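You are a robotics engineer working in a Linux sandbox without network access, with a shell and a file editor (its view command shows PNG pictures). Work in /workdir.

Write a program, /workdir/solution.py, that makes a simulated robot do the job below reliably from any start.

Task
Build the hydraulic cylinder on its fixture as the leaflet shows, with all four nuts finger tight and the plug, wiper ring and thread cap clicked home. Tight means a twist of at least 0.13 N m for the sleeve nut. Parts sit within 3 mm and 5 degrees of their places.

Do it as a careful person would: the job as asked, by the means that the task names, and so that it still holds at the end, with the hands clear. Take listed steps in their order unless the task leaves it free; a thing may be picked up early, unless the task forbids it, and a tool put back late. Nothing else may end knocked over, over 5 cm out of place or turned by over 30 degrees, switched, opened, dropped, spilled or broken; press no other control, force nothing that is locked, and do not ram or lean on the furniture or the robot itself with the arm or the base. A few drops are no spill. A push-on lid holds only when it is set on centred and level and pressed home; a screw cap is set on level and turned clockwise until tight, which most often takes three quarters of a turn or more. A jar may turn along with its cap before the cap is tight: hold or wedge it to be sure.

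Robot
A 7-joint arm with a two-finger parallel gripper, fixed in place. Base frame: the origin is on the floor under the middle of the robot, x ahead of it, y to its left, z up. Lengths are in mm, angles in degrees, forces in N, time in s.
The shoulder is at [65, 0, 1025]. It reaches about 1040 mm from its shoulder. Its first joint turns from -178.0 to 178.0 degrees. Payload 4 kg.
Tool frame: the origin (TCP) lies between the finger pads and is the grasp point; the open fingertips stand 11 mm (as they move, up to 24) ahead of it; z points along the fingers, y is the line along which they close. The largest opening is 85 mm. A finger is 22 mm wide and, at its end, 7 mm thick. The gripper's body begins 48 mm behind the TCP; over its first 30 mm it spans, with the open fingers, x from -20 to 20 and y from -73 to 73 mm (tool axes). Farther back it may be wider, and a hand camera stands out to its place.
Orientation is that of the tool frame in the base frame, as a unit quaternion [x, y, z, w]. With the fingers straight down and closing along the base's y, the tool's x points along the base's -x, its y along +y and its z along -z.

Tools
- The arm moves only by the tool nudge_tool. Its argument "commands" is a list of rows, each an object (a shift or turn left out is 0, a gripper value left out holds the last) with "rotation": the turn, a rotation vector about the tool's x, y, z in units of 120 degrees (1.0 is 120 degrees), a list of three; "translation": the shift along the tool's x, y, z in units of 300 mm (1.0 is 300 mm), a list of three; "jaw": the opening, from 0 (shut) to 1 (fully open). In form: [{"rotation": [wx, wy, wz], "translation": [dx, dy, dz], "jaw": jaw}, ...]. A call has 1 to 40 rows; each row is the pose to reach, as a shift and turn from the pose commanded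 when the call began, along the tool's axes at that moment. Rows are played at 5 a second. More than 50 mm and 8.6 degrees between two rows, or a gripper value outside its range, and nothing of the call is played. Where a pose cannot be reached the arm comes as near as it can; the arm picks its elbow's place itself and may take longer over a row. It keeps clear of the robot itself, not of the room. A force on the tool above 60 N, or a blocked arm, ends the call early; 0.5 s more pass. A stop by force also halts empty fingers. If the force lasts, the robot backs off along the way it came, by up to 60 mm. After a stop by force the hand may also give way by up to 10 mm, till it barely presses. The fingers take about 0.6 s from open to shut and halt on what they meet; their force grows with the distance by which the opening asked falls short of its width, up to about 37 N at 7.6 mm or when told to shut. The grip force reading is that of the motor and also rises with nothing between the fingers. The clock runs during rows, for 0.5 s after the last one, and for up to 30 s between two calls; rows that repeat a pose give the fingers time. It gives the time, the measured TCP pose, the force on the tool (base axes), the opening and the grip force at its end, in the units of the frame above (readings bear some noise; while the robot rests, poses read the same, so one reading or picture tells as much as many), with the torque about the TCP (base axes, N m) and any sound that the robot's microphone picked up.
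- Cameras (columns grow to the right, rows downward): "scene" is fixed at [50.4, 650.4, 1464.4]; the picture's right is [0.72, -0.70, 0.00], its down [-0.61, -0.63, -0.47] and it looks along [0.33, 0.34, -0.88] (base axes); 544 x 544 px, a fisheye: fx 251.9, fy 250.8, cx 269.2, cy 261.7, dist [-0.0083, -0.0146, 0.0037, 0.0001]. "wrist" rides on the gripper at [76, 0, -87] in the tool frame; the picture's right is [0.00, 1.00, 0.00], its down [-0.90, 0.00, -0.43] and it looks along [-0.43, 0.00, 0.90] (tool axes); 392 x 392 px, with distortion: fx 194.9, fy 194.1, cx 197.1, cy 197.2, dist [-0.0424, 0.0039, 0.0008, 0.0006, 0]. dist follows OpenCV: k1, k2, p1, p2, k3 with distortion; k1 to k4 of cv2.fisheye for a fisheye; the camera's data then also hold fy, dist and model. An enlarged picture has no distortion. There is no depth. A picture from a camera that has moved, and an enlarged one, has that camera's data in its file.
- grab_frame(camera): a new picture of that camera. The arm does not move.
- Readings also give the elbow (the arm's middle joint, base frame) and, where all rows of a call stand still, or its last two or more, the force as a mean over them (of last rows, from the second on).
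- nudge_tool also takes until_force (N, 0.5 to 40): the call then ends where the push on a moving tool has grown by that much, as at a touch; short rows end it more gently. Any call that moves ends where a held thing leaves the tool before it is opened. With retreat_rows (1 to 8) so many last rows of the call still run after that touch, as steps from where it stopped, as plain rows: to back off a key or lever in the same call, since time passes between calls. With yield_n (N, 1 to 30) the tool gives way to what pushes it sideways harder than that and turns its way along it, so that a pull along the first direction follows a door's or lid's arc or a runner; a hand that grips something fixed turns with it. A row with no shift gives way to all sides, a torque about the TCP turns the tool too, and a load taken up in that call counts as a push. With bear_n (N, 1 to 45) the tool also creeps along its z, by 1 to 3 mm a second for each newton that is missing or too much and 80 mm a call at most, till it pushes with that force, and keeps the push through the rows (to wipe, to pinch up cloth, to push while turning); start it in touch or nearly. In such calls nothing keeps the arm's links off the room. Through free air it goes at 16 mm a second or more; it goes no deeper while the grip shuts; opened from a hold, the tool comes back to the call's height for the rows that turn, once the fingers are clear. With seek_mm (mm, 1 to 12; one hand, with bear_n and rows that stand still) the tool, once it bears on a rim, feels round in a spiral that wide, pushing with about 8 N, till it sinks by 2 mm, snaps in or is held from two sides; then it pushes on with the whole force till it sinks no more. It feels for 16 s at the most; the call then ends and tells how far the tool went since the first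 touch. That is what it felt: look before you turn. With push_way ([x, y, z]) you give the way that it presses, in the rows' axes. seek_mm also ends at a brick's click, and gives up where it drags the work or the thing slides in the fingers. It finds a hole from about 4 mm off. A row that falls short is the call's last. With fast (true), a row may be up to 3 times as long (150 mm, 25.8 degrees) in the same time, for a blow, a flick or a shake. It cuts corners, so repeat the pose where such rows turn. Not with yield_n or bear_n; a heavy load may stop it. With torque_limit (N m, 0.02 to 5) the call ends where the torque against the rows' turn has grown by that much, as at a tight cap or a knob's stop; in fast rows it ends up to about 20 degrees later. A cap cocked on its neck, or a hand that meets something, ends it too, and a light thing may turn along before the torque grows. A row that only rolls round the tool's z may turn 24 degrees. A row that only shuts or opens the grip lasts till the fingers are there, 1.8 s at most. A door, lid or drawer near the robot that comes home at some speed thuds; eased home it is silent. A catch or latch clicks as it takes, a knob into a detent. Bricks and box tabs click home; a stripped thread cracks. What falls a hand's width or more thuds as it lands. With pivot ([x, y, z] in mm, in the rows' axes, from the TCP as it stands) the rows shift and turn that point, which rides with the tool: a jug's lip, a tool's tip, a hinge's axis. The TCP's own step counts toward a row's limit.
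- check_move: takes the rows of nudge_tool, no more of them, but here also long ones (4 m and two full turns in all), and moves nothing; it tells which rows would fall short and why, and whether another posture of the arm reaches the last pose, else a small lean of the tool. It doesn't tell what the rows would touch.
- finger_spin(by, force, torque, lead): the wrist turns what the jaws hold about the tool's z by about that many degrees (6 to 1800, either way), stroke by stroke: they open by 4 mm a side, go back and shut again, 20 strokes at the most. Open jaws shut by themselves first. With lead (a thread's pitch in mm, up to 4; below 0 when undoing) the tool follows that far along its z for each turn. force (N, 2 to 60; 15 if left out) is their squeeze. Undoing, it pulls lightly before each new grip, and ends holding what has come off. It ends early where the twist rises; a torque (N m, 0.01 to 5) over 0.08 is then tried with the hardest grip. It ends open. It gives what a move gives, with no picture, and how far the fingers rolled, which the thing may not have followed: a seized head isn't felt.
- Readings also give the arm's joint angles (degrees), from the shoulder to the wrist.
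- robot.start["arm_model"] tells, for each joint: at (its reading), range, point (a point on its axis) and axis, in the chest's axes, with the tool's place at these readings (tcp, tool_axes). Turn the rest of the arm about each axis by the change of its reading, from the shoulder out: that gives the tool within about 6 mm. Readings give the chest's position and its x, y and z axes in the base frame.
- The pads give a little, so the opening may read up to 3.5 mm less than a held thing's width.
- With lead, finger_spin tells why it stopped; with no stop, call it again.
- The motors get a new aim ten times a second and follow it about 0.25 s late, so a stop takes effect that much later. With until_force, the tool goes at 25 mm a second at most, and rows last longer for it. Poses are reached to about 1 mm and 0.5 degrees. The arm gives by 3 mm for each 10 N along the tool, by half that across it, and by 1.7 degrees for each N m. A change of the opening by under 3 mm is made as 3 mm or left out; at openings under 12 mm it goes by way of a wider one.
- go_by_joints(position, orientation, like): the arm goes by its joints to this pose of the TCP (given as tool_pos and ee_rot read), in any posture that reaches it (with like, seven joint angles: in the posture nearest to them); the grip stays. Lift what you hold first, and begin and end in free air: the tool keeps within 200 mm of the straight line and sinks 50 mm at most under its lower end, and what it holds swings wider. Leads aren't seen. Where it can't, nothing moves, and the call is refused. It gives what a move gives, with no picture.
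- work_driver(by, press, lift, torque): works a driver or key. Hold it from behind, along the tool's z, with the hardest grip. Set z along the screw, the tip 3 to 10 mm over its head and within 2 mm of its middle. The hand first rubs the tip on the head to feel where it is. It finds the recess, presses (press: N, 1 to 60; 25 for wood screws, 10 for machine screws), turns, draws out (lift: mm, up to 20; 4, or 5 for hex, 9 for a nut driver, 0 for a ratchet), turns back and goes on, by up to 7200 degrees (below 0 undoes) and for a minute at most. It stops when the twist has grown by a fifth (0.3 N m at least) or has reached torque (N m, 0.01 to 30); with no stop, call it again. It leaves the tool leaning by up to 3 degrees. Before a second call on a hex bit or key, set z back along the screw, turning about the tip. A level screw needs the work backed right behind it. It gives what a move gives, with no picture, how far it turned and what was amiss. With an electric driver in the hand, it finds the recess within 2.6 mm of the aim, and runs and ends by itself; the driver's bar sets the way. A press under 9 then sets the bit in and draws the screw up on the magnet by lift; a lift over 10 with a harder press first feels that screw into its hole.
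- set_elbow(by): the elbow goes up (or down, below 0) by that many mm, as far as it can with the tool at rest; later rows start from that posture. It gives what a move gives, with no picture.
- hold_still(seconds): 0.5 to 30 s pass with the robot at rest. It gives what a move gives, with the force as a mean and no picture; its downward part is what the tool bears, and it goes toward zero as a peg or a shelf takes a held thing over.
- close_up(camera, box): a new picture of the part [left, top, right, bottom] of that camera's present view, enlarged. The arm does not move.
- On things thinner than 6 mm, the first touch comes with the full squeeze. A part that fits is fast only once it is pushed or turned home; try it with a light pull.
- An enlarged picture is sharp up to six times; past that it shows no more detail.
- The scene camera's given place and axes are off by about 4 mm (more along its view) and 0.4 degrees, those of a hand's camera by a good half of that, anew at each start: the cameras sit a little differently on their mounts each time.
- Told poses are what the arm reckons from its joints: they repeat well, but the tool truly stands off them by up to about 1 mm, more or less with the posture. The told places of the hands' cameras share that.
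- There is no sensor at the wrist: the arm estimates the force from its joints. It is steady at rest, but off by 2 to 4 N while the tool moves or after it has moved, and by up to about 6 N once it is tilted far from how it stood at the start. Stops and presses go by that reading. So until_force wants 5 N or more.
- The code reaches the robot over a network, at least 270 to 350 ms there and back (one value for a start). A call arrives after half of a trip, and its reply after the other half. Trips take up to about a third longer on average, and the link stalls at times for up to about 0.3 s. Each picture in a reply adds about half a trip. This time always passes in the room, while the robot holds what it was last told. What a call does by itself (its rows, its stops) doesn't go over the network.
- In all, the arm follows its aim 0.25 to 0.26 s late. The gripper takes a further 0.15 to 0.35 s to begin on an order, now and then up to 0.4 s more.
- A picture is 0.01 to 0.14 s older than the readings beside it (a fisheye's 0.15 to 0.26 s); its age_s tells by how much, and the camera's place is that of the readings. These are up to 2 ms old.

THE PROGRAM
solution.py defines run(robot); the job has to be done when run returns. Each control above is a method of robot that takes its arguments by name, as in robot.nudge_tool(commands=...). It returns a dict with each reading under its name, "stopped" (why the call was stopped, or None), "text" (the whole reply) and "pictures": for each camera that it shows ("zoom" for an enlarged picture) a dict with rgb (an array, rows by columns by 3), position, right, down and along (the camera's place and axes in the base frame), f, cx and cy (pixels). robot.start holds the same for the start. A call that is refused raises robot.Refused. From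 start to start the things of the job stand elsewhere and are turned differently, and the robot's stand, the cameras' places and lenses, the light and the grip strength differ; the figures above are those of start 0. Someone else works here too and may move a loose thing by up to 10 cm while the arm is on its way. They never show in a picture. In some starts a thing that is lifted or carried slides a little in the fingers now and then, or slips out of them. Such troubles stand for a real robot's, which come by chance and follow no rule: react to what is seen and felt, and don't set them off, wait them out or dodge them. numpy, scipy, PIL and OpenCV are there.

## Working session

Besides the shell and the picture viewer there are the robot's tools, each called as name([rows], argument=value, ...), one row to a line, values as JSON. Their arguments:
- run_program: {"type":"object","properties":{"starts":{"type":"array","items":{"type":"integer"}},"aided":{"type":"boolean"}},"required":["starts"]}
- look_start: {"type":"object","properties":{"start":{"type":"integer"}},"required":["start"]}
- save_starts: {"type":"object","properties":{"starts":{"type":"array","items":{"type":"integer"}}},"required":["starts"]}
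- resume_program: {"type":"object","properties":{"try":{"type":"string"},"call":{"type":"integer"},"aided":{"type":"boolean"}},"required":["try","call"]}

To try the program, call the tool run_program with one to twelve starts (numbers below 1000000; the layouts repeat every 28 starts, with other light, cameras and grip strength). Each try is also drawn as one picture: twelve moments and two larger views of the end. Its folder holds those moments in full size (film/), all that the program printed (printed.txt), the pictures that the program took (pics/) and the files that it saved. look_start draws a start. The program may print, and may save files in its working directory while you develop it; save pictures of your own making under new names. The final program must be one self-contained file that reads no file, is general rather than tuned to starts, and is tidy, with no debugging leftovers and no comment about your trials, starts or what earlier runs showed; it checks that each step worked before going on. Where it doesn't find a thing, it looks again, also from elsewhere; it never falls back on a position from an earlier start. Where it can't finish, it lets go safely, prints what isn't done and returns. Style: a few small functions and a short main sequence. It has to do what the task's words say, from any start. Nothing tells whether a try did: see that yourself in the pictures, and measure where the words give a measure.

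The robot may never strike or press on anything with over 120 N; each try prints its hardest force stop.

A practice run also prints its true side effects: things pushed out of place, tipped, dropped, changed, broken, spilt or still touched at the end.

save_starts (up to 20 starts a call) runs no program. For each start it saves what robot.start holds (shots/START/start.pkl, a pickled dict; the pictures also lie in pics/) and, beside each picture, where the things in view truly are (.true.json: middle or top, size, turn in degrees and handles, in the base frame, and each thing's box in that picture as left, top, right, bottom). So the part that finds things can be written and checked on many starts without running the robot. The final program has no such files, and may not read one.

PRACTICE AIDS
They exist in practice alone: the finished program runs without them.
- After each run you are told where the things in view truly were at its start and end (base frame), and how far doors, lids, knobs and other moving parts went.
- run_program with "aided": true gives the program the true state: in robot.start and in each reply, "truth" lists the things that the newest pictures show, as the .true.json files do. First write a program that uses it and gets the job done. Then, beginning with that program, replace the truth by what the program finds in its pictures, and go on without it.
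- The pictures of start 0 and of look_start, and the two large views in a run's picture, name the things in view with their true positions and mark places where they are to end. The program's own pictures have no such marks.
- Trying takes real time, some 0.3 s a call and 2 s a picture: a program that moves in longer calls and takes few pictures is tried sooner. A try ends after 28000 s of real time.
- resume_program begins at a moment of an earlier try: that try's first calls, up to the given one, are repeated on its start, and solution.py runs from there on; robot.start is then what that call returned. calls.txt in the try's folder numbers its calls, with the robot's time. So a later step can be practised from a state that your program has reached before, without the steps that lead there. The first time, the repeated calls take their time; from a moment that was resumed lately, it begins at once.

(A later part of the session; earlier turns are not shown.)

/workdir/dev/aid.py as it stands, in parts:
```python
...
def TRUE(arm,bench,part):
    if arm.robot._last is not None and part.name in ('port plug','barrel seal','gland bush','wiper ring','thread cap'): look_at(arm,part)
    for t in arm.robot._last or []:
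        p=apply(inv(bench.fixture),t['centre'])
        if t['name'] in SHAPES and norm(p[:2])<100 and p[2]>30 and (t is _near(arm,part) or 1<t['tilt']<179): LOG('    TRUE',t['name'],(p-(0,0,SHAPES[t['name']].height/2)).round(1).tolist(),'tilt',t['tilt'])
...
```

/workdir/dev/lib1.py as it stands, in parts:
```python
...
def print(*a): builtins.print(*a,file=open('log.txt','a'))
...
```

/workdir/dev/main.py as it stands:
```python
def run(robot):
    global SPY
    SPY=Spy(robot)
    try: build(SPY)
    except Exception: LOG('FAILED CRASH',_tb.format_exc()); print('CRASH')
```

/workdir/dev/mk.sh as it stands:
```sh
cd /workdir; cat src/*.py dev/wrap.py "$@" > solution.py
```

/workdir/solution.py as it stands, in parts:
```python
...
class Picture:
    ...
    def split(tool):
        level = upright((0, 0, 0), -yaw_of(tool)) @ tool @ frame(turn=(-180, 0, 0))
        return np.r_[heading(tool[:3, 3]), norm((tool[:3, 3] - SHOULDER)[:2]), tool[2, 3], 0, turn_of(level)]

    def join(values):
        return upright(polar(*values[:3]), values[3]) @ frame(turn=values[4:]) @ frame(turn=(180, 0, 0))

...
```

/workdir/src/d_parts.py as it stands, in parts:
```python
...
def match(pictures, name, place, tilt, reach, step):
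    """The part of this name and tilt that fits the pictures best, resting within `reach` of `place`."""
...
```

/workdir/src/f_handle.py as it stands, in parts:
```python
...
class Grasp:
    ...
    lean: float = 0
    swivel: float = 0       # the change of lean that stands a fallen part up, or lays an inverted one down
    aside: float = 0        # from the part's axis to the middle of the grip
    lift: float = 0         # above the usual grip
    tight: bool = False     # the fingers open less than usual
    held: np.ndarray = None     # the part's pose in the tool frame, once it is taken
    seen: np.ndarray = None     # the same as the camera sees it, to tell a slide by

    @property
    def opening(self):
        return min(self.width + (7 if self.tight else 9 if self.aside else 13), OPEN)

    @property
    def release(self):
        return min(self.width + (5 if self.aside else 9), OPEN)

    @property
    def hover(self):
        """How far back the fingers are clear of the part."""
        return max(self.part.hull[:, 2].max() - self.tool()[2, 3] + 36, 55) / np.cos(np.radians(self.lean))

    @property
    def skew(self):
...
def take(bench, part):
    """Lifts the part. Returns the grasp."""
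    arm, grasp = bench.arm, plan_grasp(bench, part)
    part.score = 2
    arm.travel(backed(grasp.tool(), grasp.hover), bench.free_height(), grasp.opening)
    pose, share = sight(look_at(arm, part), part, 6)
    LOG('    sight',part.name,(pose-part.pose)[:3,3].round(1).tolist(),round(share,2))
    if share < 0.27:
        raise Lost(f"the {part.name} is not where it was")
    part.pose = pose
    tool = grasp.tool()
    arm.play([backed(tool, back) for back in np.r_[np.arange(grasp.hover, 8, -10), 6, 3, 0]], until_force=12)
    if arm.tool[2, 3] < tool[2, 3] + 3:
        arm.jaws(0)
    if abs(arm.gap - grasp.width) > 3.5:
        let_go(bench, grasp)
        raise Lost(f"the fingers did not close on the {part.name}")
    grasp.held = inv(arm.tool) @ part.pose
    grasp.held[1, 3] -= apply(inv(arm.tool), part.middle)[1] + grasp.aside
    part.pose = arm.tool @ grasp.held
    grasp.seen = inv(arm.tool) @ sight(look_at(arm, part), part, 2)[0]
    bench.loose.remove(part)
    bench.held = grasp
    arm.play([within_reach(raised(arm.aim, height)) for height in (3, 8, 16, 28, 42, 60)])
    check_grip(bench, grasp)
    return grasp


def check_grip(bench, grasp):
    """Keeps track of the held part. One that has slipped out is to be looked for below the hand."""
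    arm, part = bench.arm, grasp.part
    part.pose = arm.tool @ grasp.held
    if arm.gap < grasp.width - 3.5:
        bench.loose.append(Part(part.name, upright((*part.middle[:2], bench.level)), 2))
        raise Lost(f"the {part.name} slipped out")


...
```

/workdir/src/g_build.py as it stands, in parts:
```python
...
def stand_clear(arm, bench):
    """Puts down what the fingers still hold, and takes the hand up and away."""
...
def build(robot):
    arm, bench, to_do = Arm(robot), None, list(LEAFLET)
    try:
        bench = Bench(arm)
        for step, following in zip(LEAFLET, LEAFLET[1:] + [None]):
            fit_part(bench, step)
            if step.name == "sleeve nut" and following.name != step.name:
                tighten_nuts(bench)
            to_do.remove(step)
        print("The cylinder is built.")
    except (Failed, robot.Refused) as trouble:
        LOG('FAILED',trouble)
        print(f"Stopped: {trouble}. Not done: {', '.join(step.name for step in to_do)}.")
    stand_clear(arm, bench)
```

```bash
cd /workdir && grep "measured port plug" runs/048_start161/log.txt; cp -r src dev/src_v3; python3 - <<'EOF'
p='src/f_handle.py'; s=open(p).read()
s=s.replace('''    @property
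    def hover(self):''','''    @property
    def least_gap(self):
        """Below this opening the fingers are empty. A pad's corner sinks deeper into a ring than its whole width."""
        return self.width - (5 if self.aside else 3.5)

    @property
    def hover(self):''')
s=s.replace("    if abs(arm.gap - grasp.width) > 3.5:\n","    if not grasp.least_gap <= arm.gap <= grasp.width + 3.5:\n")
s=s.replace("    if arm.gap < grasp.width - 3.5:\n","    if arm.gap < grasp.least_gap:\n")
open(p,'w').write(s)
EOF
diff -r src dev/src_v3
# how near do grips come to their limits, over all logged runs?
python3 - <<'EOF'
import glob,re,collections
d=collections.defaultdict(list)
for f in glob.glob('/workdir/runs/0[34]*_start*/log.txt'):
    cur=None
    for l in open(f):
        m=re.match(r'    plan ([a-z ]+) (-?\d+) turn -?\d+ lean (-?\d+) (-?\d+) w ([\d.]+)',l)
        if m: cur=(m[1],'lying' if 30<int(m[2])<150 else 'inv' if int(m[2])>=150 else 'up','lean' if int(m[3]) else 'straight',float(m[5]))
        if cur and 'jaws<take' in l:
            g=float(re.search(r' g([\d.]+)/',l)[1]); d[cur].append(round(g-cur[3],1))
for k in sorted(d):
    v=sorted(d[k]); print(k,len(v),v[:4],'..',v[len(v)//2],'..',v[-3:])
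EOF
```

```text
    measured port plug [(0, 0.83), (65, 0.35), (90, 0.25), (180, 0.23)] true (0, [-0.4, -0.3, 0.2]) at [149.0, 70.0, 11.0]
    measured port plug [(0, 0.81), (65, 0.36), (90, 0.21), (180, 0.26)] true (0, [0.2, -0.1, 0.2]) at [159.0, 127.0, 11.0]
diff -r src/f_handle.py dev/src_v3/f_handle.py
40,44d39
<     def least_gap(self):
<         """Below this opening the fingers are empty. A pad's corner sinks deeper into a ring than its whole width."""
<         return self.width - (5 if self.aside else 3.5)
< 
<     @property
155c150
<     if not grasp.least_gap <= arm.gap <= grasp.width + 3.5:
---
>     if abs(arm.gap - grasp.width) > 3.5:
173c168
<     if arm.gap < grasp.least_gap:
---
>     if arm.gap < grasp.width - 3.5:
('barrel seal', 'up', 'lean', 7.6) 5 [-3.6, -3.6, -3.3, -3.3] .. -3.3 .. [-3.3, -3.3, -2.9]
('barrel seal', 'up', 'straight', 7.6) 100 [-7.6, -7.6, -7.6, -7.6] .. -0.3 .. [0.2, 0.8, 0.9]
('cylinder barrel', 'lying', 'lean', 48.6) 2 [-0.5, -0.3] .. -0.3 .. [-0.5, -0.3]
('cylinder barrel', 'lying', 'lean', 70.0) 1 [-0.9] .. -0.9 .. [-0.9]
('cylinder barrel', 'lying', 'straight', 48.6) 1 [-0.3] .. -0.3 .. [-0.3]
('cylinder barrel', 'up', 'lean', 48.6) 12 [-0.6, -0.5, -0.3, -0.1] .. 0.2 .. [0.2, 0.2, 0.3]
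('cylinder barrel', 'up', 'straight', 48.6) 36 [-0.7, -0.6, -0.6, -0.3] .. 0.1 .. [0.4, 0.4, 0.4]
('gland bush', 'up', 'lean', 48.8) 18 [-0.8, -0.7, -0.6, -0.4] .. -0.1 .. [0.0, 0.1, 0.2]
('gland bush', 'up', 'straight', 48.8) 37 [-0.8, -0.8, -0.5, -0.4] .. 0.0 .. [0.1, 0.2, 0.2]
('head cap', 'inv', 'lean', 80.0) 2 [0.0, 0.0] .. 0.0 .. [0.0, 0.0]
('head cap', 'lying', 'lean', 80.0) 2 [0.0, 0.0] .. 0.0 .. [0.0, 0.0]
('head cap', 'up', 'lean', 28.0) 3 [-1.3, -1.2, -0.8] .. -1.2 .. [-1.3, -1.2, -0.8]
('head cap', 'up', 'straight', 28.0) 59 [-1.3, -1.3, -1.3, -1.3] .. -1.2 .. [0.1, 0.1, 0.1]
('piston rod', 'lying', 'lean', 15.8) 7 [-0.7, -0.3, -0.1, -0.1] .. -0.1 .. [-0.1, 0.1, 0.3]
('piston rod', 'lying', 'straight', 15.8) 3 [0.1, 0.1, 0.3] .. 0.1 .. [0.1, 0.1, 0.3]
('piston rod', 'up', 'lean', 15.8) 8 [-0.3, -0.2, 0.1, 0.1] .. 0.2 .. [0.2, 0.2, 0.3]
('piston rod', 'up', 'straight', 15.8) 32 [-0.3, -0.3, -0.3, -0.3] .. 0.2 .. [0.3, 0.3, 0.3]
('port plug', 'lying', 'lean', 18.8) 2 [-0.1, 0.1] .. 0.1 .. [-0.1, 0.1]
('port plug', 'lying', 'straight', 18.8) 1 [0.1] .. 0.1 .. [0.1]
('port plug', 'lying', 'straight', 21.0) 1 [0.2] .. 0.2 .. [0.2]
('port plug', 'up', 'lean', 18.8) 2 [0.1, 0.1] .. 0.1 .. [0.1, 0.1]
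('port plug', 'up', 'straight', 18.8) 28 [-18.8, -18.8, -0.4, -0.2] .. -0.1 .. [0.1, 0.1, 0.1]
('sleeve nut', 'inv', 'lean', 17.0) 5 [-0.3, -0.3, 0.3, 2.5] .. 0.3 .. [0.3, 2.5, 2.6]
('sleeve nut', 'lying', 'lean', 17.0) 9 [-17.0, -17.0, 2.5, 2.5] .. 2.6 .. [2.6, 2.6, 2.6]
('sleeve nut', 'lying', 'straight', 17.0) 1 [2.5] .. 2.5 .. [2.5]
('sleeve nut', 'lying', 'straight', 20.0) 5 [0.0, 0.0, 0.0, 0.0] .. 0.0 .. [0.0, 0.0, 0.0]
('sleeve nut', 'up', 'lean', 17.0) 8 [-0.3, -0.3, -0.2, -0.2] .. -0.2 .. [-0.2, 1.7, 1.9]
('sleeve nut', 'up', 'straight', 17.0) 86 [-0.4, -0.4, -0.3, -0.3] .. -0.2 .. [-0.1, -0.1, 0.2]
('stop tube', 'up', 'lean', 29.3) 2 [-0.5, -0.5] .. -0.5 .. [-0.5, -0.5]
('stop tube', 'up', 'straight', 29.3) 25 [-29.3, -0.5, -0.5, -0.5] .. 0.3 .. [0.8, 0.8, 0.8]
('thread cap', 'inv', 'lean', 18.0) 5 [-0.4, -0.3, 0.0, 0.0] .. 0.0 .. [0.0, 0.0, 0.0]
('thread cap', 'lying', 'lean', 18.0) 5 [-0.4, -0.4, -0.4, -0.3] .. -0.4 .. [-0.4, -0.3, 0.0]
('thread cap', 'up', 'straight', 18.0) 21 [-0.5, -0.4, -0.4, -0.4] .. -0.3 .. [0.0, 0.0, 0.0]
('wiper ring', 'inv', 'lean', 25.7) 24 [-0.6, -0.5, -0.5, -0.5] .. -0.1 .. [0.3, 0.3, 0.3]
('wiper ring', 'lying', 'lean', 25.7) 22 [-0.5, -0.5, -0.5, -0.5] .. -0.2 .. [0.2, 0.2, 0.3]
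('wiper ring', 'up', 'lean', 25.7) 3 [-0.2, -0.2, -0.1] .. -0.2 .. [-0.2, -0.2, -0.1]
('wiper ring', 'up', 'straight', 25.7) 56 [-0.6, -0.6, -0.6, -0.6] .. -0.1 .. [0.3, 0.3, 0.3]
```

```bash
cd /workdir && python3 - <<'EOF'
import glob,re,collections
for f in sorted(glob.glob('/workdir/runs/0[34]*_start*/log.txt')):
    cur=None; L=open(f).read().split('\n')
    for i,l in enumerate(L):
        m=re.match(r'    plan ([a-z ]+) (-?\d+) turn',l)
        if m: cur=m[1]
        if l.startswith('    measured'): last=l
        if cur and 'jaws<take' in l and float(re.search(r' g([\d.]+)/',l)[1])<1:
            nxt=next((x for x in L[i:] if x.startswith('    measured')),'')
            print(f.split('/')[-2],cur,last.split('true')[1],'->',nxt.split('true')[-1])
EOF
sh dev/mk.sh dev/aid.py dev/main.py && python3 -m py_compile solution.py && echo ok
```

```text
036_start86 barrel seal  (0, [-0.2, 0.5, -0.3]) at [300.0, 0.0, 3.0] ->  (0, [0.5, -0.2, -0.3]) at [395.0, -21.0, 3.0]
036_start87 barrel seal  (26, [0.7, 0.0, 0.6]) at [-37.0, -136.0, 14.0] ->  (26, [0.3, 0.2, 0.5]) at [-38.0, -135.0, 14.0]
036_start87 barrel seal  (25, [0.1, -0.1, 1.6]) at [-67.0, -122.0, 14.0] ->  (19, [1.0, -0.1, 1.3]) at [-77.0, -127.0, 11.0]
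036_start87 barrel seal  (19, [1.0, -0.1, 1.3]) at [-77.0, -127.0, 11.0] ->  (20, [0.6, 0.3, 0.3]) at [-72.0, -135.0, 11.0]
036_start87 barrel seal  (20, [0.6, 0.3, 0.3]) at [-72.0, -135.0, 11.0] ->  (0, [0.2, 0.2, 0.4]) at [-154.0, -91.0, 3.0]
043_start27 stop tube  (0, [-0.5, -0.5, -0.5]) at [-161.0, 29.0, 11.0] ->  (0, [-0.2, -0.1, -0.5]) at [-91.0, 99.0, 11.0]
043_start27 sleeve nut  (90, [-0.3, 0.0, -0.9]) at [104.0, 69.0, 9.0] ->  (90, [-1.5, 0.2, -0.9]) at [103.0, 75.0, 9.0]
044_start2 sleeve nut  (90, [0.3, 0.6, -0.8]) at [210.0, -89.0, 9.0] ->  (90, [0.4, 1.1, -0.8]) at [140.0, -126.0, 9.0]
044_start20 port plug  (0, [0.1, 0.7, -0.1]) at [249.0, -68.0, 11.0] ->  (0, [0.1, 0.4, -0.1]) at [199.0, -151.0, 10.0]
048_start161 port plug  (0, [-0.4, -0.3, 0.2]) at [149.0, 70.0, 11.0] ->  (0, [0.2, -0.1, 0.2]) at [159.0, 127.0, 11.0]
ok
```

run_program(starts=[90,91,92,93,94,95,96,97,98,99,189,193], aided=true)

```text
start 90: the program ran to its end; ended at 1431 s after 404 calls; force stops 0; side effects: none; picture: runs/049_start90/film.png
truly, at the start (base frame, mm): barrel seal middle [214.0, 470.0, 754.0], turned -39.0 degrees; cylinder barrel middle [253.0, 386.0, 775.0], turned -65.0 degrees; piston rod middle [71.0, 594.0, 808.0], turned -39.0 degrees; stop tube middle [164.0, 397.0, 751.0], turned 47.0 degrees; gland bush middle [170.0, 629.0, 749.0], turned 9.0 degrees; head cap middle [291.0, 572.0, 754.0], turned -35.0 degrees; sleeve nut middle [272.0, 306.0, 750.0], turned -47.0 degrees; sleeve nut middle [537.0, 174.0, 750.0], turned 54.0 degrees; sleeve nut middle [459.0, 218.0, 750.0], turned -149.0 degrees; sleeve nut middle [650.0, 391.0, 750.0], turned 104.0 degrees; wiper ring middle [362.0, 206.0, 745.0], turned -86.0 degrees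; port plug middle [513.0, 471.0, 750.0], turned -24.0 degrees; thread cap middle [492.0, 242.0, 749.0], turned -169.0 degrees; seal rest middle [214.0, 470.0, 746.0], turned -39.0 degrees
truly, at the end (base frame, mm): cylinder barrel middle [389.0, 403.0, 812.0], turned -89.0 degrees; piston rod middle [389.0, 403.0, 852.0], turned -79.0 degrees; head cap middle [389.0, 404.0, 870.0], turned -45.0 degrees; sleeve nut middle [389.0, 361.0, 882.0], turned 114.0 degrees; sleeve nut middle [431.0, 403.0, 882.0], turned -110.0 degrees; sleeve nut middle [389.0, 446.0, 882.0], turned 117.0 degrees; sleeve nut middle [346.0, 403.0, 882.0], turned 26.0 degrees; wiper ring middle [389.0, 404.0, 889.0], turned -72.0 degrees; port plug middle [447.0, 345.0, 779.0], turned -24.0 degrees; thread cap middle [389.0, 403.0, 916.0], turned -158.0 degrees; seal rest middle [214.0, 470.0, 746.0], turned -38.0 degrees; cylinder leaflet middle [683.0, 557.0, 873.0], turned -49.0 degrees
The cylinder is built.

start 91: the program ran to its end; ended at 1510 s after 443 calls; force stops 0; side effects: none; picture: runs/049_start91/film.png
truly, at the start (base frame, mm): barrel seal middle [215.0, 485.0, 754.0], turned -17.0 degrees; cylinder barrel middle [212.0, 625.0, 775.0], turned 40.0 degrees; piston rod middle [354.0, 617.0, 808.0], turned -139.0 degrees; stop tube middle [327.0, 417.0, 751.0], turned 174.0 degrees; head cap middle [654.0, 94.0, 754.0], turned 34.0 degrees; sleeve nut middle [528.0, 306.0, 750.0], turned 80.0 degrees; sleeve nut middle [432.0, 238.0, 750.0], turned 142.0 degrees; sleeve nut middle [482.0, 605.0, 750.0], turned 140.0 degrees; sleeve nut middle [743.0, 406.0, 750.0], turned 145.0 degrees; wiper ring middle [429.0, 315.0, 745.0], turned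 27.0 degrees; port plug middle [727.0, 161.0, 750.0], turned 107.0 degrees; thread cap middle [542.0, 183.0, 749.0], turned 129.0 degrees
truly, at the end (base frame, mm): cylinder barrel middle [460.0, 474.0, 812.0], turned 8.0 degrees; piston rod middle [460.0, 474.0, 852.0], turned -153.0 degrees; head cap middle [460.0, 474.0, 870.0], turned 45.0 degrees; sleeve nut middle [459.0, 516.0, 882.0], turned -57.0 degrees; sleeve nut middle [459.0, 432.0, 882.0], turned -5.0 degrees; sleeve nut middle [502.0, 474.0, 882.0], turned -47.0 degrees; sleeve nut middle [417.0, 474.0, 882.0], turned 30.0 degrees; wiper ring middle [460.0, 474.0, 889.0], turned 26.0 degrees; port plug middle [517.0, 416.0, 779.0], turned 137.0 degrees; thread cap middle [460.0, 474.0, 916.0], turned 159.0 degrees; cylinder leaflet middle [649.0, 719.0, 873.0], turned -59.0 degrees; seal rest middle [215.0, 485.0, 746.0], turned -17.0 degrees
The cylinder is built.

start 92: the program ran to its end; ended at 1491 s after 435 calls; force stops 0; side effects: none; picture: runs/049_start92/film.png
truly, at the start (base frame, mm): barrel seal middle [408.0, 389.0, 754.0], turned -63.0 degrees; cylinder barrel middle [637.0, 90.0, 775.0], turned 171.0 degrees; piston rod middle [491.0, 581.0, 808.0], turned -91.0 degrees; stop tube middle [688.0, 280.0, 751.0], turned 136.0 degrees; gland bush middle [698.0, 412.0, 749.0], turned -112.0 degrees; head cap middle [736.0, -13.0, 754.0], turned -121.0 degrees; sleeve nut middle [420.0, 282.0, 750.0], turned -112.0 degrees; sleeve nut middle [637.0, 253.0, 750.0], turned 100.0 degrees; sleeve nut middle [609.0, -77.0, 750.0], turned -1.0 degrees; sleeve nut middle [466.0, -2.0, 750.0], turned -32.0 degrees; wiper ring middle [457.0, 132.0,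 745.0], turned 64.0 degrees; port plug middle [573.0, 138.0, 751.0], turned 8.0 degrees; thread cap middle [428.0, 79.0, 749.0], turned 71.0 degrees
truly, at the end (base frame, mm): cylinder barrel middle [561.0, 260.0, 812.0], turned 155.0 degrees; piston rod middle [561.0, 260.0, 852.0], turned -147.0 degrees; head cap middle [560.0, 260.0, 870.0], turned 179.0 degrees; sleeve nut middle [590.0, 290.0, 882.0], turned 10.0 degrees; sleeve nut middle [530.0, 230.0, 882.0], turned -51.0 degrees; sleeve nut middle [590.0, 230.0, 882.0], turned -146.0 degrees; sleeve nut middle [530.0, 290.0, 882.0], turned -145.0 degrees; wiper ring middle [560.0, 260.0, 889.0], turned 49.0 degrees; port plug middle [560.0, 178.0, 779.0], turned 23.0 degrees; thread cap middle [561.0, 260.0, 916.0], turned 56.0 degrees; seal rest middle [408.0, 389.0, 746.0], turned -63.0 degrees; cylinder leaflet middle [917.0, 355.0, 873.0], turned -87.0 degrees
The cylinder is built.

start 93: the program ran to its end; ended at 1462 s after 446 calls; force stops 0; side effects: none; picture: runs/049_start93/film.png
truly, at the start (base frame, mm): piston rod middle [317.0, 329.0, 808.0], turned 114.0 degrees; stop tube middle [408.0, 542.0, 751.0], turned 80.0 degrees; gland bush middle [297.0, 684.0, 749.0], turned -1.0 degrees; head cap middle [531.0, 143.0, 754.0], turned -39.0 degrees; sleeve nut middle [275.0, 374.0, 750.0], turned 116.0 degrees; sleeve nut middle [361.0, 194.0, 750.0], turned -104.0 degrees; sleeve nut middle [223.0, 357.0, 750.0], turned -89.0 degrees; sleeve nut middle [429.0, 259.0, 750.0], turned -102.0 degrees; wiper ring middle [580.0, 419.0, 745.0], turned -94.0 degrees; port plug middle [580.0, 273.0, 750.0], turned -51.0 degrees; thread cap middle [507.0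, 346.0, 749.0], turned 0.0 degrees
truly, at the end (base frame, mm): barrel seal middle [354.0, 439.0, 774.0], turned -82.0 degrees; cylinder barrel middle [353.0, 438.0, 812.0], turned -123.0 degrees; piston rod middle [353.0, 439.0, 852.0], turned 111.0 degrees; head cap middle [353.0, 439.0, 870.0], turned -45.0 degrees; sleeve nut middle [353.0, 481.0, 882.0], turned 2.0 degrees; sleeve nut middle [396.0, 439.0, 882.0], turned 71.0 degrees; sleeve nut middle [353.0, 396.0, 882.0], turned 53.0 degrees; sleeve nut middle [311.0, 439.0, 882.0], turned 148.0 degrees; wiper ring middle [353.0, 439.0, 889.0], turned -59.0 degrees; port plug middle [411.0, 381.0, 779.0], turned -35.0 degrees; thread cap middle [353.0, 439.0, 916.0], turned 0.0 degrees; seal rest middle [186.0, 560.0, 746.0], turned -67.0 degrees; cylinder leaflet middle [568.0, 706.0, 873.0], turned -38.0 degrees
the gland bush slipped out; trying again
the fingers did not close on the sleeve nut; trying again
The cylinder is built.

start 94: the program ran to its end; ended at 1524 s after 471 calls; force stops 0; side effects: none; picture: runs/049_start94/film.png
truly, at the start (base frame, mm): barrel seal middle [136.0, 588.0, 754.0], turned -59.0 degrees; cylinder barrel middle [-17.0, 569.0, 775.0], turned 156.0 degrees; piston rod middle [254.0, 771.0, 808.0], turned -31.0 degrees; stop tube middle [190.0, 379.0, 751.0], turned 131.0 degrees; gland bush middle [120.0, 753.0, 749.0], turned 30.0 degrees; head cap middle [381.0, 231.0, 754.0], turned -129.0 degrees; sleeve nut middle [201.0, 322.0, 750.0], turned 42.0 degrees; sleeve nut middle [151.0, 484.0, 750.0], turned -127.0 degrees; sleeve nut middle [510.0, 363.0, 750.0], turned 119.0 degrees; sleeve nut middle [522.0, 207.0, 750.0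], turned 102.0 degrees; wiper ring middle [423.0, 345.0, 745.0], turned -91.0 degrees; port plug middle [449.0, 442.0, 750.0], turned -64.0 degrees; thread cap middle [259.0, 366.0, 749.0], turned -175.0 degrees
truly, at the end (base frame, mm): piston rod middle [283.0, 509.0, 852.0], turned -62.0 degrees; head cap middle [283.0, 509.0, 870.0], turned -135.0 degrees; sleeve nut middle [283.0, 467.0, 882.0], turned -131.0 degrees; sleeve nut middle [283.0, 552.0, 882.0], turned -60.0 degrees; sleeve nut middle [240.0, 509.0, 882.0], turned 24.0 degrees; sleeve nut middle [325.0, 509.0, 882.0], turned -47.0 degrees; wiper ring middle [283.0, 509.0, 889.0], turned -91.0 degrees; port plug middle [341.0, 451.0, 779.0], turned -64.0 degrees; thread cap middle [283.0, 509.0, 916.0], turned -166.0 degrees; seal rest middle [136.0, 588.0, 746.0], turned -59.0 degrees; cylinder leaflet middle [537.0, 655.0, 873.0], turned -48.0 degrees
the sleeve nut slipped out; trying again
The cylinder is built.

start 95: the program ran to its end; ended at 1598 s after 497 calls; force stops 0; side effects: none; picture: runs/049_start95/film.png
truly, at the start (base frame, mm): barrel seal middle [241.0, 399.0, 754.0], turned -55.0 degrees; cylinder barrel middle [598.0, 273.0, 775.0], turned -57.0 degrees; piston rod middle [499.0, 565.0, 808.0], turned 55.0 degrees; stop tube middle [310.0, 309.0, 751.0], turned 112.0 degrees; gland bush middle [309.0, 559.0, 749.0], turned 77.0 degrees; head cap middle [574.0, 468.0, 754.0], turned -67.0 degrees; sleeve nut middle [609.0, 88.0, 750.0], turned 140.0 degrees; sleeve nut middle [676.0, 136.0, 750.0], turned -123.0 degrees; sleeve nut middle [652.0, 412.0, 750.0], turned 127.0 degrees; sleeve nut middle [634.0, 177.0, 750.0], turned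 140.0 degrees; wiper ring middle [767.0, 224.0, 745.0], turned -6.0 degrees; port plug middle [549.0, 203.0, 750.0], turned -5.0 degrees; thread cap middle [621.0, 330.0, 749.0], turned 154.0 degrees
truly, at the end (base frame, mm): cylinder barrel middle [460.0, 404.0, 812.0], turned -43.0 degrees; piston rod middle [460.0, 404.0, 852.0], turned 45.0 degrees; head cap middle [460.0, 404.0, 870.0], turned -45.0 degrees; sleeve nut middle [459.0, 361.0, 882.0], turned 51.0 degrees; sleeve nut middle [459.0, 446.0, 882.0], turned 121.0 degrees; sleeve nut middle [417.0, 403.0, 882.0], turned 21.0 degrees; sleeve nut middle [502.0, 403.0, 882.0], turned 13.0 degrees; wiper ring middle [460.0, 404.0, 889.0], turned 27.0 degrees; port plug middle [517.0, 345.0, 779.0], turned 73.0 degrees; thread cap middle [460.0, 404.0, 916.0], turned 172.0 degrees; seal rest middle [241.0, 399.0, 746.0], turned -55.0 degrees; cylinder leaflet middle [619.0, 700.0, 873.0], turned -46.0 degrees
the fingers did not close on the port plug; trying again
The cylinder is built.

start 96: the program ran to its end; ended at 1497 s after 443 calls; force stops 0; side effects: none; picture: runs/049_start96/film.png
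truly, at the start (base frame, mm): barrel seal middle [265.0, 548.0, 754.0], turned -35.0 degrees; cylinder barrel middle [70.0, 603.0, 775.0], turned 163.0 degrees; piston rod middle [198.0, 588.0, 808.0], turned -73.0 degrees; stop tube middle [363.0, 596.0, 751.0], turned 140.0 degrees; gland bush middle [309.0, 671.0, 749.0], turned 15.0 degrees; head cap middle [419.0, 225.0, 754.0], turned -141.0 degrees; sleeve nut middle [479.0, 303.0, 750.0], turned 80.0 degrees; sleeve nut middle [224.0, 459.0, 750.0], turned -78.0 degrees; sleeve nut middle [446.0, 132.0, 750.0], turned 94.0 degrees; sleeve nut middle [457.0, 468.0, 750.0], turned -179.0 degrees; wiper ring middle [554.0, 362.0, 745.0], turned 84.0 degrees; port plug middle [629.0, 304.0, 750.0], turned 89.0 degrees; thread cap middle [558.0, 284.0, 749.0], turned -110.0 degrees; seal rest middle [265.0, 548.0, 746.0], turned -35.0 degrees
truly, at the end (base frame, mm): cylinder barrel middle [354.0, 439.0, 812.0], turned 115.0 degrees; piston rod middle [354.0, 439.0, 852.0], turned -103.0 degrees; head cap middle [354.0, 439.0, 870.0], turned -136.0 degrees; sleeve nut middle [396.0, 439.0, 882.0], turned -105.0 degrees; sleeve nut middle [311.0, 439.0, 882.0], turned 84.0 degrees; sleeve nut middle [353.0, 481.0, 882.0], turned 0.0 degrees; sleeve nut middle [353.0, 396.0, 882.0], turned -7.0 degrees; wiper ring middle [354.0, 439.0, 889.0], turned 94.0 degrees; port plug middle [411.0, 381.0, 779.0], turned 104.0 degrees; thread cap middle [354.0, 439.0, 916.0], turned -94.0 degrees; seal rest middle [265.0, 548.0, 746.0], turned -35.0 degrees; cylinder leaflet middle [582.0, 641.0, 873.0], turned -45.0 degrees
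the fingers did not close on the gland bush; trying again
The cylinder is built.

start 97: the program ran to its end; ended at 1408 s after 409 calls; force stops 0; side effects: none; picture: runs/049_start97/film.png
truly, at the start (base frame, mm): barrel seal middle [199.0, 487.0, 754.0], turned -43.0 degrees; cylinder barrel middle [363.0, 779.0, 775.0], turned -81.0 degrees; piston rod middle [288.0, 401.0, 808.0], turned -140.0 degrees; stop tube middle [233.0, 628.0, 751.0], turned 179.0 degrees; gland bush middle [454.0, 591.0, 749.0], turned 40.0 degrees; head cap middle [515.0, 247.0, 754.0], turned 72.0 degrees; sleeve nut middle [560.0, 348.0, 750.0], turned -58.0 degrees; sleeve nut middle [401.0, 205.0, 750.0], turned 83.0 degrees; sleeve nut middle [609.0, 118.0, 750.0], turned 34.0 degrees; sleeve nut middle [608.0, 357.0, 750.0], turned 138.0 degrees; wiper ring middle [592.0, 182.0, 745.0], turned 21.0 degrees; port plug middle [658.0, 300.0, 750.0], turned -50.0 degrees; thread cap middle [652.0, 167.0, 749.0], turned -91.0 degrees; seal rest middle [199.0, 487.0, 746.0], turned -43.0 degrees
truly, at the end (base frame, mm): cylinder barrel middle [424.0, 439.0, 812.0], turned -101.0 degrees; piston rod middle [424.0, 439.0, 852.0], turned -164.0 degrees; head cap middle [424.0, 439.0, 870.0], turned 135.0 degrees; sleeve nut middle [382.0, 439.0, 882.0], turned -154.0 degrees; sleeve nut middle [424.0, 481.0, 882.0], turned -59.0 degrees; sleeve nut middle [467.0, 439.0, 882.0], turned -107.0 degrees; sleeve nut middle [424.0, 396.0, 882.0], turned -8.0 degrees; wiper ring middle [424.0, 439.0, 889.0], turned 51.0 degrees; port plug middle [482.0, 381.0, 779.0], turned -35.0 degrees; thread cap middle [424.0, 439.0, 916.0], turned -62.0 degrees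; seal rest middle [200.0, 487.0, 746.0], turned -43.0 degrees; cylinder leaflet middle [719.0, 590.0, 873.0], turned -39.0 degrees
The cylinder is built.

start 98: the program ran to its end; ended at 1634 s after 509 calls; force stops 0; side effects: none; picture: runs/049_start98/film.png
truly, at the start (base frame, mm): barrel seal middle [301.0, 446.0, 754.0], turned -38.0 degrees; cylinder barrel middle [162.0, 702.0, 775.0], turned -17.0 degrees; piston rod middle [341.0, 697.0, 808.0], turned 10.0 degrees; stop tube middle [266.0, 846.0, 751.0], turned 167.0 degrees; gland bush middle [456.0, 695.0, 749.0], turned 31.0 degrees; head cap middle [709.0, 163.0, 754.0], turned 105.0 degrees; sleeve nut middle [540.0, 159.0, 750.0], turned -135.0 degrees; sleeve nut middle [611.0, 265.0, 750.0], turned -144.0 degrees; sleeve nut middle [568.0, 392.0, 750.0], turned 63.0 degrees; sleeve nut middle [472.0, 276.0, 750.0], turned 29.0 degrees; wiper ring middle [512.0, 534.0, 745.0], turned -4.0 degrees; port plug middle [678.0, 380.0, 750.0], turned 53.0 degrees; thread cap middle [383.0, 386.0, 749.0], turned 71.0 degrees; seal rest middle [301.0, 446.0, 746.0], turned -38.0 degrees
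truly, at the end (base frame, mm): piston rod middle [424.0, 510.0, 852.0], turned -15.0 degrees; head cap middle [424.0, 510.0, 870.0], turned 134.0 degrees; sleeve nut middle [467.0, 509.0, 882.0], turned 75.0 degrees; sleeve nut middle [382.0, 509.0, 882.0], turned 145.0 degrees; sleeve nut middle [424.0, 552.0, 882.0], turned -57.0 degrees; sleeve nut middle [424.0, 467.0, 882.0], turned -128.0 degrees; wiper ring middle [424.0, 510.0, 889.0], turned -7.0 degrees; port plug middle [482.0, 451.0, 779.0], turned 65.0 degrees; thread cap middle [424.0, 510.0, 916.0], turned 123.0 degrees; seal rest middle [301.0, 446.0, 746.0], turned -38.0 degrees; cylinder leaflet middle [686.0, 680.0, 873.0], turned -48.0 degrees
the fingers did not close on the gland bush; trying again
The cylinder is built.

start 99: the program ran to its end; ended at 1454 s after 433 calls; force stops 0; side effects: none; picture: runs/049_start99/film.png
truly, at the start (base frame, mm): barrel seal middle [180.0, 618.0, 754.0], turned -62.0 degrees; cylinder barrel middle [480.0, 598.0, 775.0], turned 121.0 degrees; piston rod middle [130.0, 675.0, 808.0], turned 171.0 degrees; stop tube middle [394.0, 722.0, 751.0], turned 157.0 degrees; gland bush middle [269.0, 511.0, 749.0], turned 69.0 degrees; head cap middle [603.0, 390.0, 754.0], turned -69.0 degrees; sleeve nut middle [370.0, 306.0, 750.0], turned 78.0 degrees; sleeve nut middle [535.0, 518.0, 750.0], turned 11.0 degrees; sleeve nut middle [277.0, 589.0, 750.0], turned 2.0 degrees; sleeve nut middle [464.0, 355.0, 750.0], turned -177.0 degrees; wiper ring middle [557.0, 312.0, 745.0], turned 45.0 degrees; port plug middle [568.0, 243.0, 750.0], turned 55.0 degrees; thread cap middle [603.0, 588.0, 749.0], turned -36.0 degrees
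truly, at the end (base frame, mm): piston rod middle [389.0, 545.0, 852.0], turned 136.0 degrees; head cap middle [389.0, 545.0, 870.0], turned -45.0 degrees; sleeve nut middle [431.0, 545.0, 882.0], turned -107.0 degrees; sleeve nut middle [389.0, 587.0, 882.0], turned -120.0 degrees; sleeve nut middle [389.0, 502.0, 882.0], turned 175.0 degrees; sleeve nut middle [346.0, 545.0, 882.0], turned 87.0 degrees; wiper ring middle [389.0, 545.0, 889.0], turned 60.0 degrees; port plug middle [447.0, 487.0, 779.0], turned 70.0 degrees; thread cap middle [389.0, 545.0, 916.0], turned -61.0 degrees; seal rest middle [182.0, 617.0, 746.0], turned -62.0 degrees; cylinder leaflet middle [636.0, 741.0, 873.0], turned -42.0 degrees
The cylinder is built.

start 189: the program ran to its end; ended at 1603 s after 502 calls; force stops 0; side effects: none; picture: runs/049_start189/film.png
truly, at the start (base frame, mm): barrel seal middle [474.0, 597.0, 754.0], turned -80.0 degrees; cylinder barrel middle [389.0, 493.0, 775.0], turned 68.0 degrees; piston rod middle [644.0, 434.0, 808.0], turned 88.0 degrees; stop tube middle [359.0, 314.0, 751.0], turned -148.0 degrees; gland bush middle [436.0, 737.0, 749.0], turned 32.0 degrees; head cap middle [418.0, 151.0, 754.0], turned -20.0 degrees; sleeve nut middle [325.0, 387.0, 750.0], turned 126.0 degrees; sleeve nut middle [469.0, 525.0, 750.0], turned -20.0 degrees; sleeve nut middle [667.0, 50.0, 750.0], turned -2.0 degrees; sleeve nut middle [611.0, 371.0, 750.0], turned 23.0 degrees; wiper ring middle [369.0, 2.0, 745.0], turned -166.0 degrees; port plug middle [580.0, 261.0, 750.0], turned 28.0 degrees; thread cap middle [601.0, 220.0, 749.0], turned 94.0 degrees
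truly, at the end (base frame, mm): cylinder barrel middle [511.0, 410.0, 812.0], turned 7.0 degrees; piston rod middle [511.0, 410.0, 852.0], turned 41.0 degrees; head cap middle [511.0, 410.0, 870.0], turned 0.0 degrees; sleeve nut middle [480.0, 380.0, 882.0], turned -51.0 degrees; sleeve nut middle [540.0, 380.0, 882.0], turned 90.0 degrees; sleeve nut middle [480.0, 440.0, 882.0], turned 159.0 degrees; sleeve nut middle [540.0, 440.0, 882.0], turned -107.0 degrees; wiper ring middle [511.0, 410.0, 889.0], turned -171.0 degrees; port plug middle [510.0, 328.0, 779.0], turned 43.0 degrees; thread cap middle [511.0, 410.0, 916.0], turned 78.0 degrees; seal rest middle [473.0, 597.0, 746.0], turned -81.0 degrees; cylinder leaflet middle [798.0, 331.0, 873.0], turned -85.0 degrees
the sleeve nut is not where it was; trying again
The cylinder is built.

start 193: the program ran to its end; ended at 1740 s after 544 calls; force stops 0; side effects: none; picture: runs/049_start193/film.png
truly, at the start (base frame, mm): barrel seal middle [428.0, 488.0, 754.0], turned -100.0 degrees; cylinder barrel middle [332.0, 720.0, 775.0], turned 8.0 degrees; piston rod middle [513.0, 555.0, 808.0], turned -131.0 degrees; stop tube middle [590.0, 384.0, 751.0], turned -7.0 degrees; gland bush middle [613.0, 547.0, 749.0], turned -161.0 degrees; head cap middle [547.0, 173.0, 754.0], turned -169.0 degrees; sleeve nut middle [680.0, 158.0, 750.0], turned -15.0 degrees; sleeve nut middle [416.0, 30.0, 750.0], turned -66.0 degrees; sleeve nut middle [363.0, 344.0, 750.0], turned 145.0 degrees; sleeve nut middle [435.0, 148.0, 750.0], turned 12.0 degrees; wiper ring middle [367.0, -15.0, 745.0], turned -40.0 degrees; port plug middle [638.0, 281.0, 750.0], turned 55.0 degrees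; thread cap middle [307.0, 315.0, 749.0], turned -154.0 degrees; seal rest middle [428.0, 488.0, 746.0], turned -100.0 degrees
truly, at the end (base frame, mm): cylinder barrel middle [460.0, 360.0, 812.0], turned -63.0 degrees; piston rod middle [460.0, 360.0, 852.0], turned 0.0 degrees; head cap middle [461.0, 360.0, 870.0], turned 180.0 degrees; sleeve nut middle [490.0, 390.0, 882.0], turned -166.0 degrees; sleeve nut middle [430.0, 330.0, 882.0], turned 122.0 degrees; sleeve nut middle [430.0, 390.0, 882.0], turned -24.0 degrees; sleeve nut middle [490.0, 330.0, 882.0], turned 148.0 degrees; wiper ring middle [461.0, 360.0, 889.0], turned -45.0 degrees; port plug middle [460.0, 278.0, 779.0], turned -95.0 degrees; thread cap middle [460.0, 360.0, 916.0], turned 161.0 degrees; seal rest middle [427.0, 488.0, 746.0], turned -100.0 degrees; cylinder leaflet middle [788.0, 428.0, 873.0], turned -93.0 degrees
the piston rod slipped out; trying again
the sleeve nut is not where it was; trying again
the wiper ring slipped out; trying again
The cylinder is built.
```

```bash
cd /workdir && cp dev/final_v3.py solution.py; cat > dev/anom.py <<'EOF'
import glob,re,sys,collections
for f in sorted(glob.glob(f'/workdir/runs/{sys.argv[1]}_start*/log.txt')):
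    L=open(f).read().split('\n'); out=[]; last=''
    for i,l in enumerate(L):
        if l.startswith('    measured'): last=l
        if l.startswith('    LOST'):
            nxt=next((x for x in L[i:] if x.startswith('    measured')),'')
            out.append(l.strip()+' | '+last.split(' at ')[-1]+' -> '+nxt.split('true')[-1])
        if re.match(r'    (SHORT|sought)|REFUSED|FAILED',l) or 'SPREAD' in l: out.append(l.strip()[:150])
        m=re.match(r'    pressed ([a-z ]+) ([-\d.]+) ',l)
        if m and float(m[2])>38: out.append(l.strip())
        m=re.match(r'    TRUE ([a-z ]+) \[(.*)\] tilt (\d+)',l)
        if m and int(m[3])>1: out.append(l.strip())
        m=re.match(r'    (sight|locate|refit) .* ([\d.]+)$',l)
        if m and float(m[2])<0.42: out.append(l.strip())
        m=re.search(r' F\[([^]]*)\]',l)
        if m and 'press' not in l:
            F=[float(x) for x in m[1].split(',')]
            if sum(x*x for x in F)**.5>25: out.append('FORCE '+' '.join(l.split()[:4])+str(F))
    print('==',f.split('/')[-2]); print('\n'.join('  '+o for o in out)) if out else None
EOF
python3 dev/anom.py 049
```

```text
== 049_start189
  sight sleeve nut [3.0, -1.2, 0.0] 0.0
  LOST the sleeve nut is not where it was | [-115.0, -41.0, 10.0] ->  (0, [-0.0, 0.2, -0.1]) at [-154.0, -131.0, 10.0]
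== 049_start193
  LOST the piston rod slipped out | [-210.0, -120.0, 68.0] ->  (98, [-0.5, 0.4, 1.2]) at [-195.0, -212.0, 14.0]
  sight sleeve nut [-3.0, -1.2, 0.0] 0.0
  LOST the sleeve nut is not where it was | [239.0, 60.0, 10.0] ->  (0, [0.2, -0.5, -0.6]) at [167.0, 82.0, 10.0]
  LOST the wiper ring slipped out | [375.0, -93.0, 5.0] ->  (0, [0.2, 0.0, -0.6]) at [377.0, -97.0, 5.0]
== 049_start90
  sought thread cap [-0.1, -0.2, 167.5]
== 049_start91
== 049_start92
== 049_start93
  LOST the gland bush slipped out | [-120.0, -120.0, 8.0] ->  (0, [0.4, 0.2, -1.8]) at [-114.0, -105.0, 8.0]
  LOST the fingers did not close on the sleeve nut | [-10.0, -101.0, 10.0] ->  (0, [-0.0, 0.0, -1.2]) at [-91.0, -75.0, 10.0]
== 049_start94
  LOST the sleeve nut slipped out | [-75.0, -111.0, 10.0] ->  (90, [-0.2, -0.4, -1.3]) at [-45.0, 165.0, 9.0]
== 049_start95
  LOST the fingers did not close on the port plug | [205.0, -79.0, 11.0] ->  (90, [0.0, 0.0, -0.8]) at [223.0, -136.0, 9.0]
== 049_start96
  LOST the fingers did not close on the gland bush | [-270.0, -60.0, 9.0] ->  (0, [0.5, 0.0, -0.5]) at [-332.0, -126.0, 9.0]
== 049_start97
== 049_start98
  LOST the fingers did not close on the gland bush | [-109.0, 154.0, 8.0] ->  (0, [-0.9, 0.7, -0.7]) at [-122.0, 90.0, 8.0]
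  sought thread cap [0.3, -1.3, 167.6]
== 049_start99
```

```bash
cd /workdir && python3 - <<'EOF'
p='src/g_build.py'; s=open(p).read()
s=s.replace('''for step in to_do)}.")
    stand_clear(arm, bench)''','''for step in to_do)}.")
    finally:
        stand_clear(arm, bench)''')
open(p,'w').write(s)
p='src/f_handle.py'; s=open(p).read()
s=s.replace('"""Below this opening the fingers are empty. A pad\'s corner sinks deeper into a ring than its whole width."""','"""Below this opening the fingers are empty. On a ring\'s wall, leaning pads shut further than upright ones."""')
open(p,'w').write(s)
EOF
python3 dev/final.py && cp solution.py dev/final_v4.py && python3 -m py_compile solution.py && diff dev/final_v3.py solution.py; grep -nE "LOG|DBG|TRUE\(|FOUND|MEASURED|SLID|open\(|truth" solution.py
python3 - <<'EOF'
import ast,re
s=open('/workdir/solution.py').read(); t=ast.parse(s)
names=set()
for n in ast.walk(t):
    if isinstance(n,(ast.FunctionDef,ast.ClassDef)): names.add(n.name)
for n in t.body:
    if isinstance(n,ast.Assign): names|={x.id for x in ast.walk(n.targets[0]) if isinstance(x,ast.Name)}
    if isinstance(n,(ast.Import,ast.ImportFrom)): names|={a.asname or a.name for a in n.names}
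print('unused:',[n for n in names if len(re.findall(r'\b'+n+r'\b',s))<2])
EOF
```

```text
1393 lines; longest 120 over 130: 0
912a913,917
>     def least_gap(self):
>         """Below this opening the fingers are empty. On a ring's wall, leaning pads shut further than upright ones."""
>         return self.width - (5 if self.aside else 3.5)
> 
>     @property
1021c1026
<     if abs(arm.gap - grasp.width) > 3.5:
---
>     if not grasp.least_gap <= arm.gap <= grasp.width + 3.5:
1039c1044
<     if arm.gap < grasp.width - 3.5:
---
>     if arm.gap < grasp.least_gap:
1386c1391,1392
<     stand_clear(arm, bench)
---
>     finally:
>         stand_clear(arm, bench)
unused: []
```

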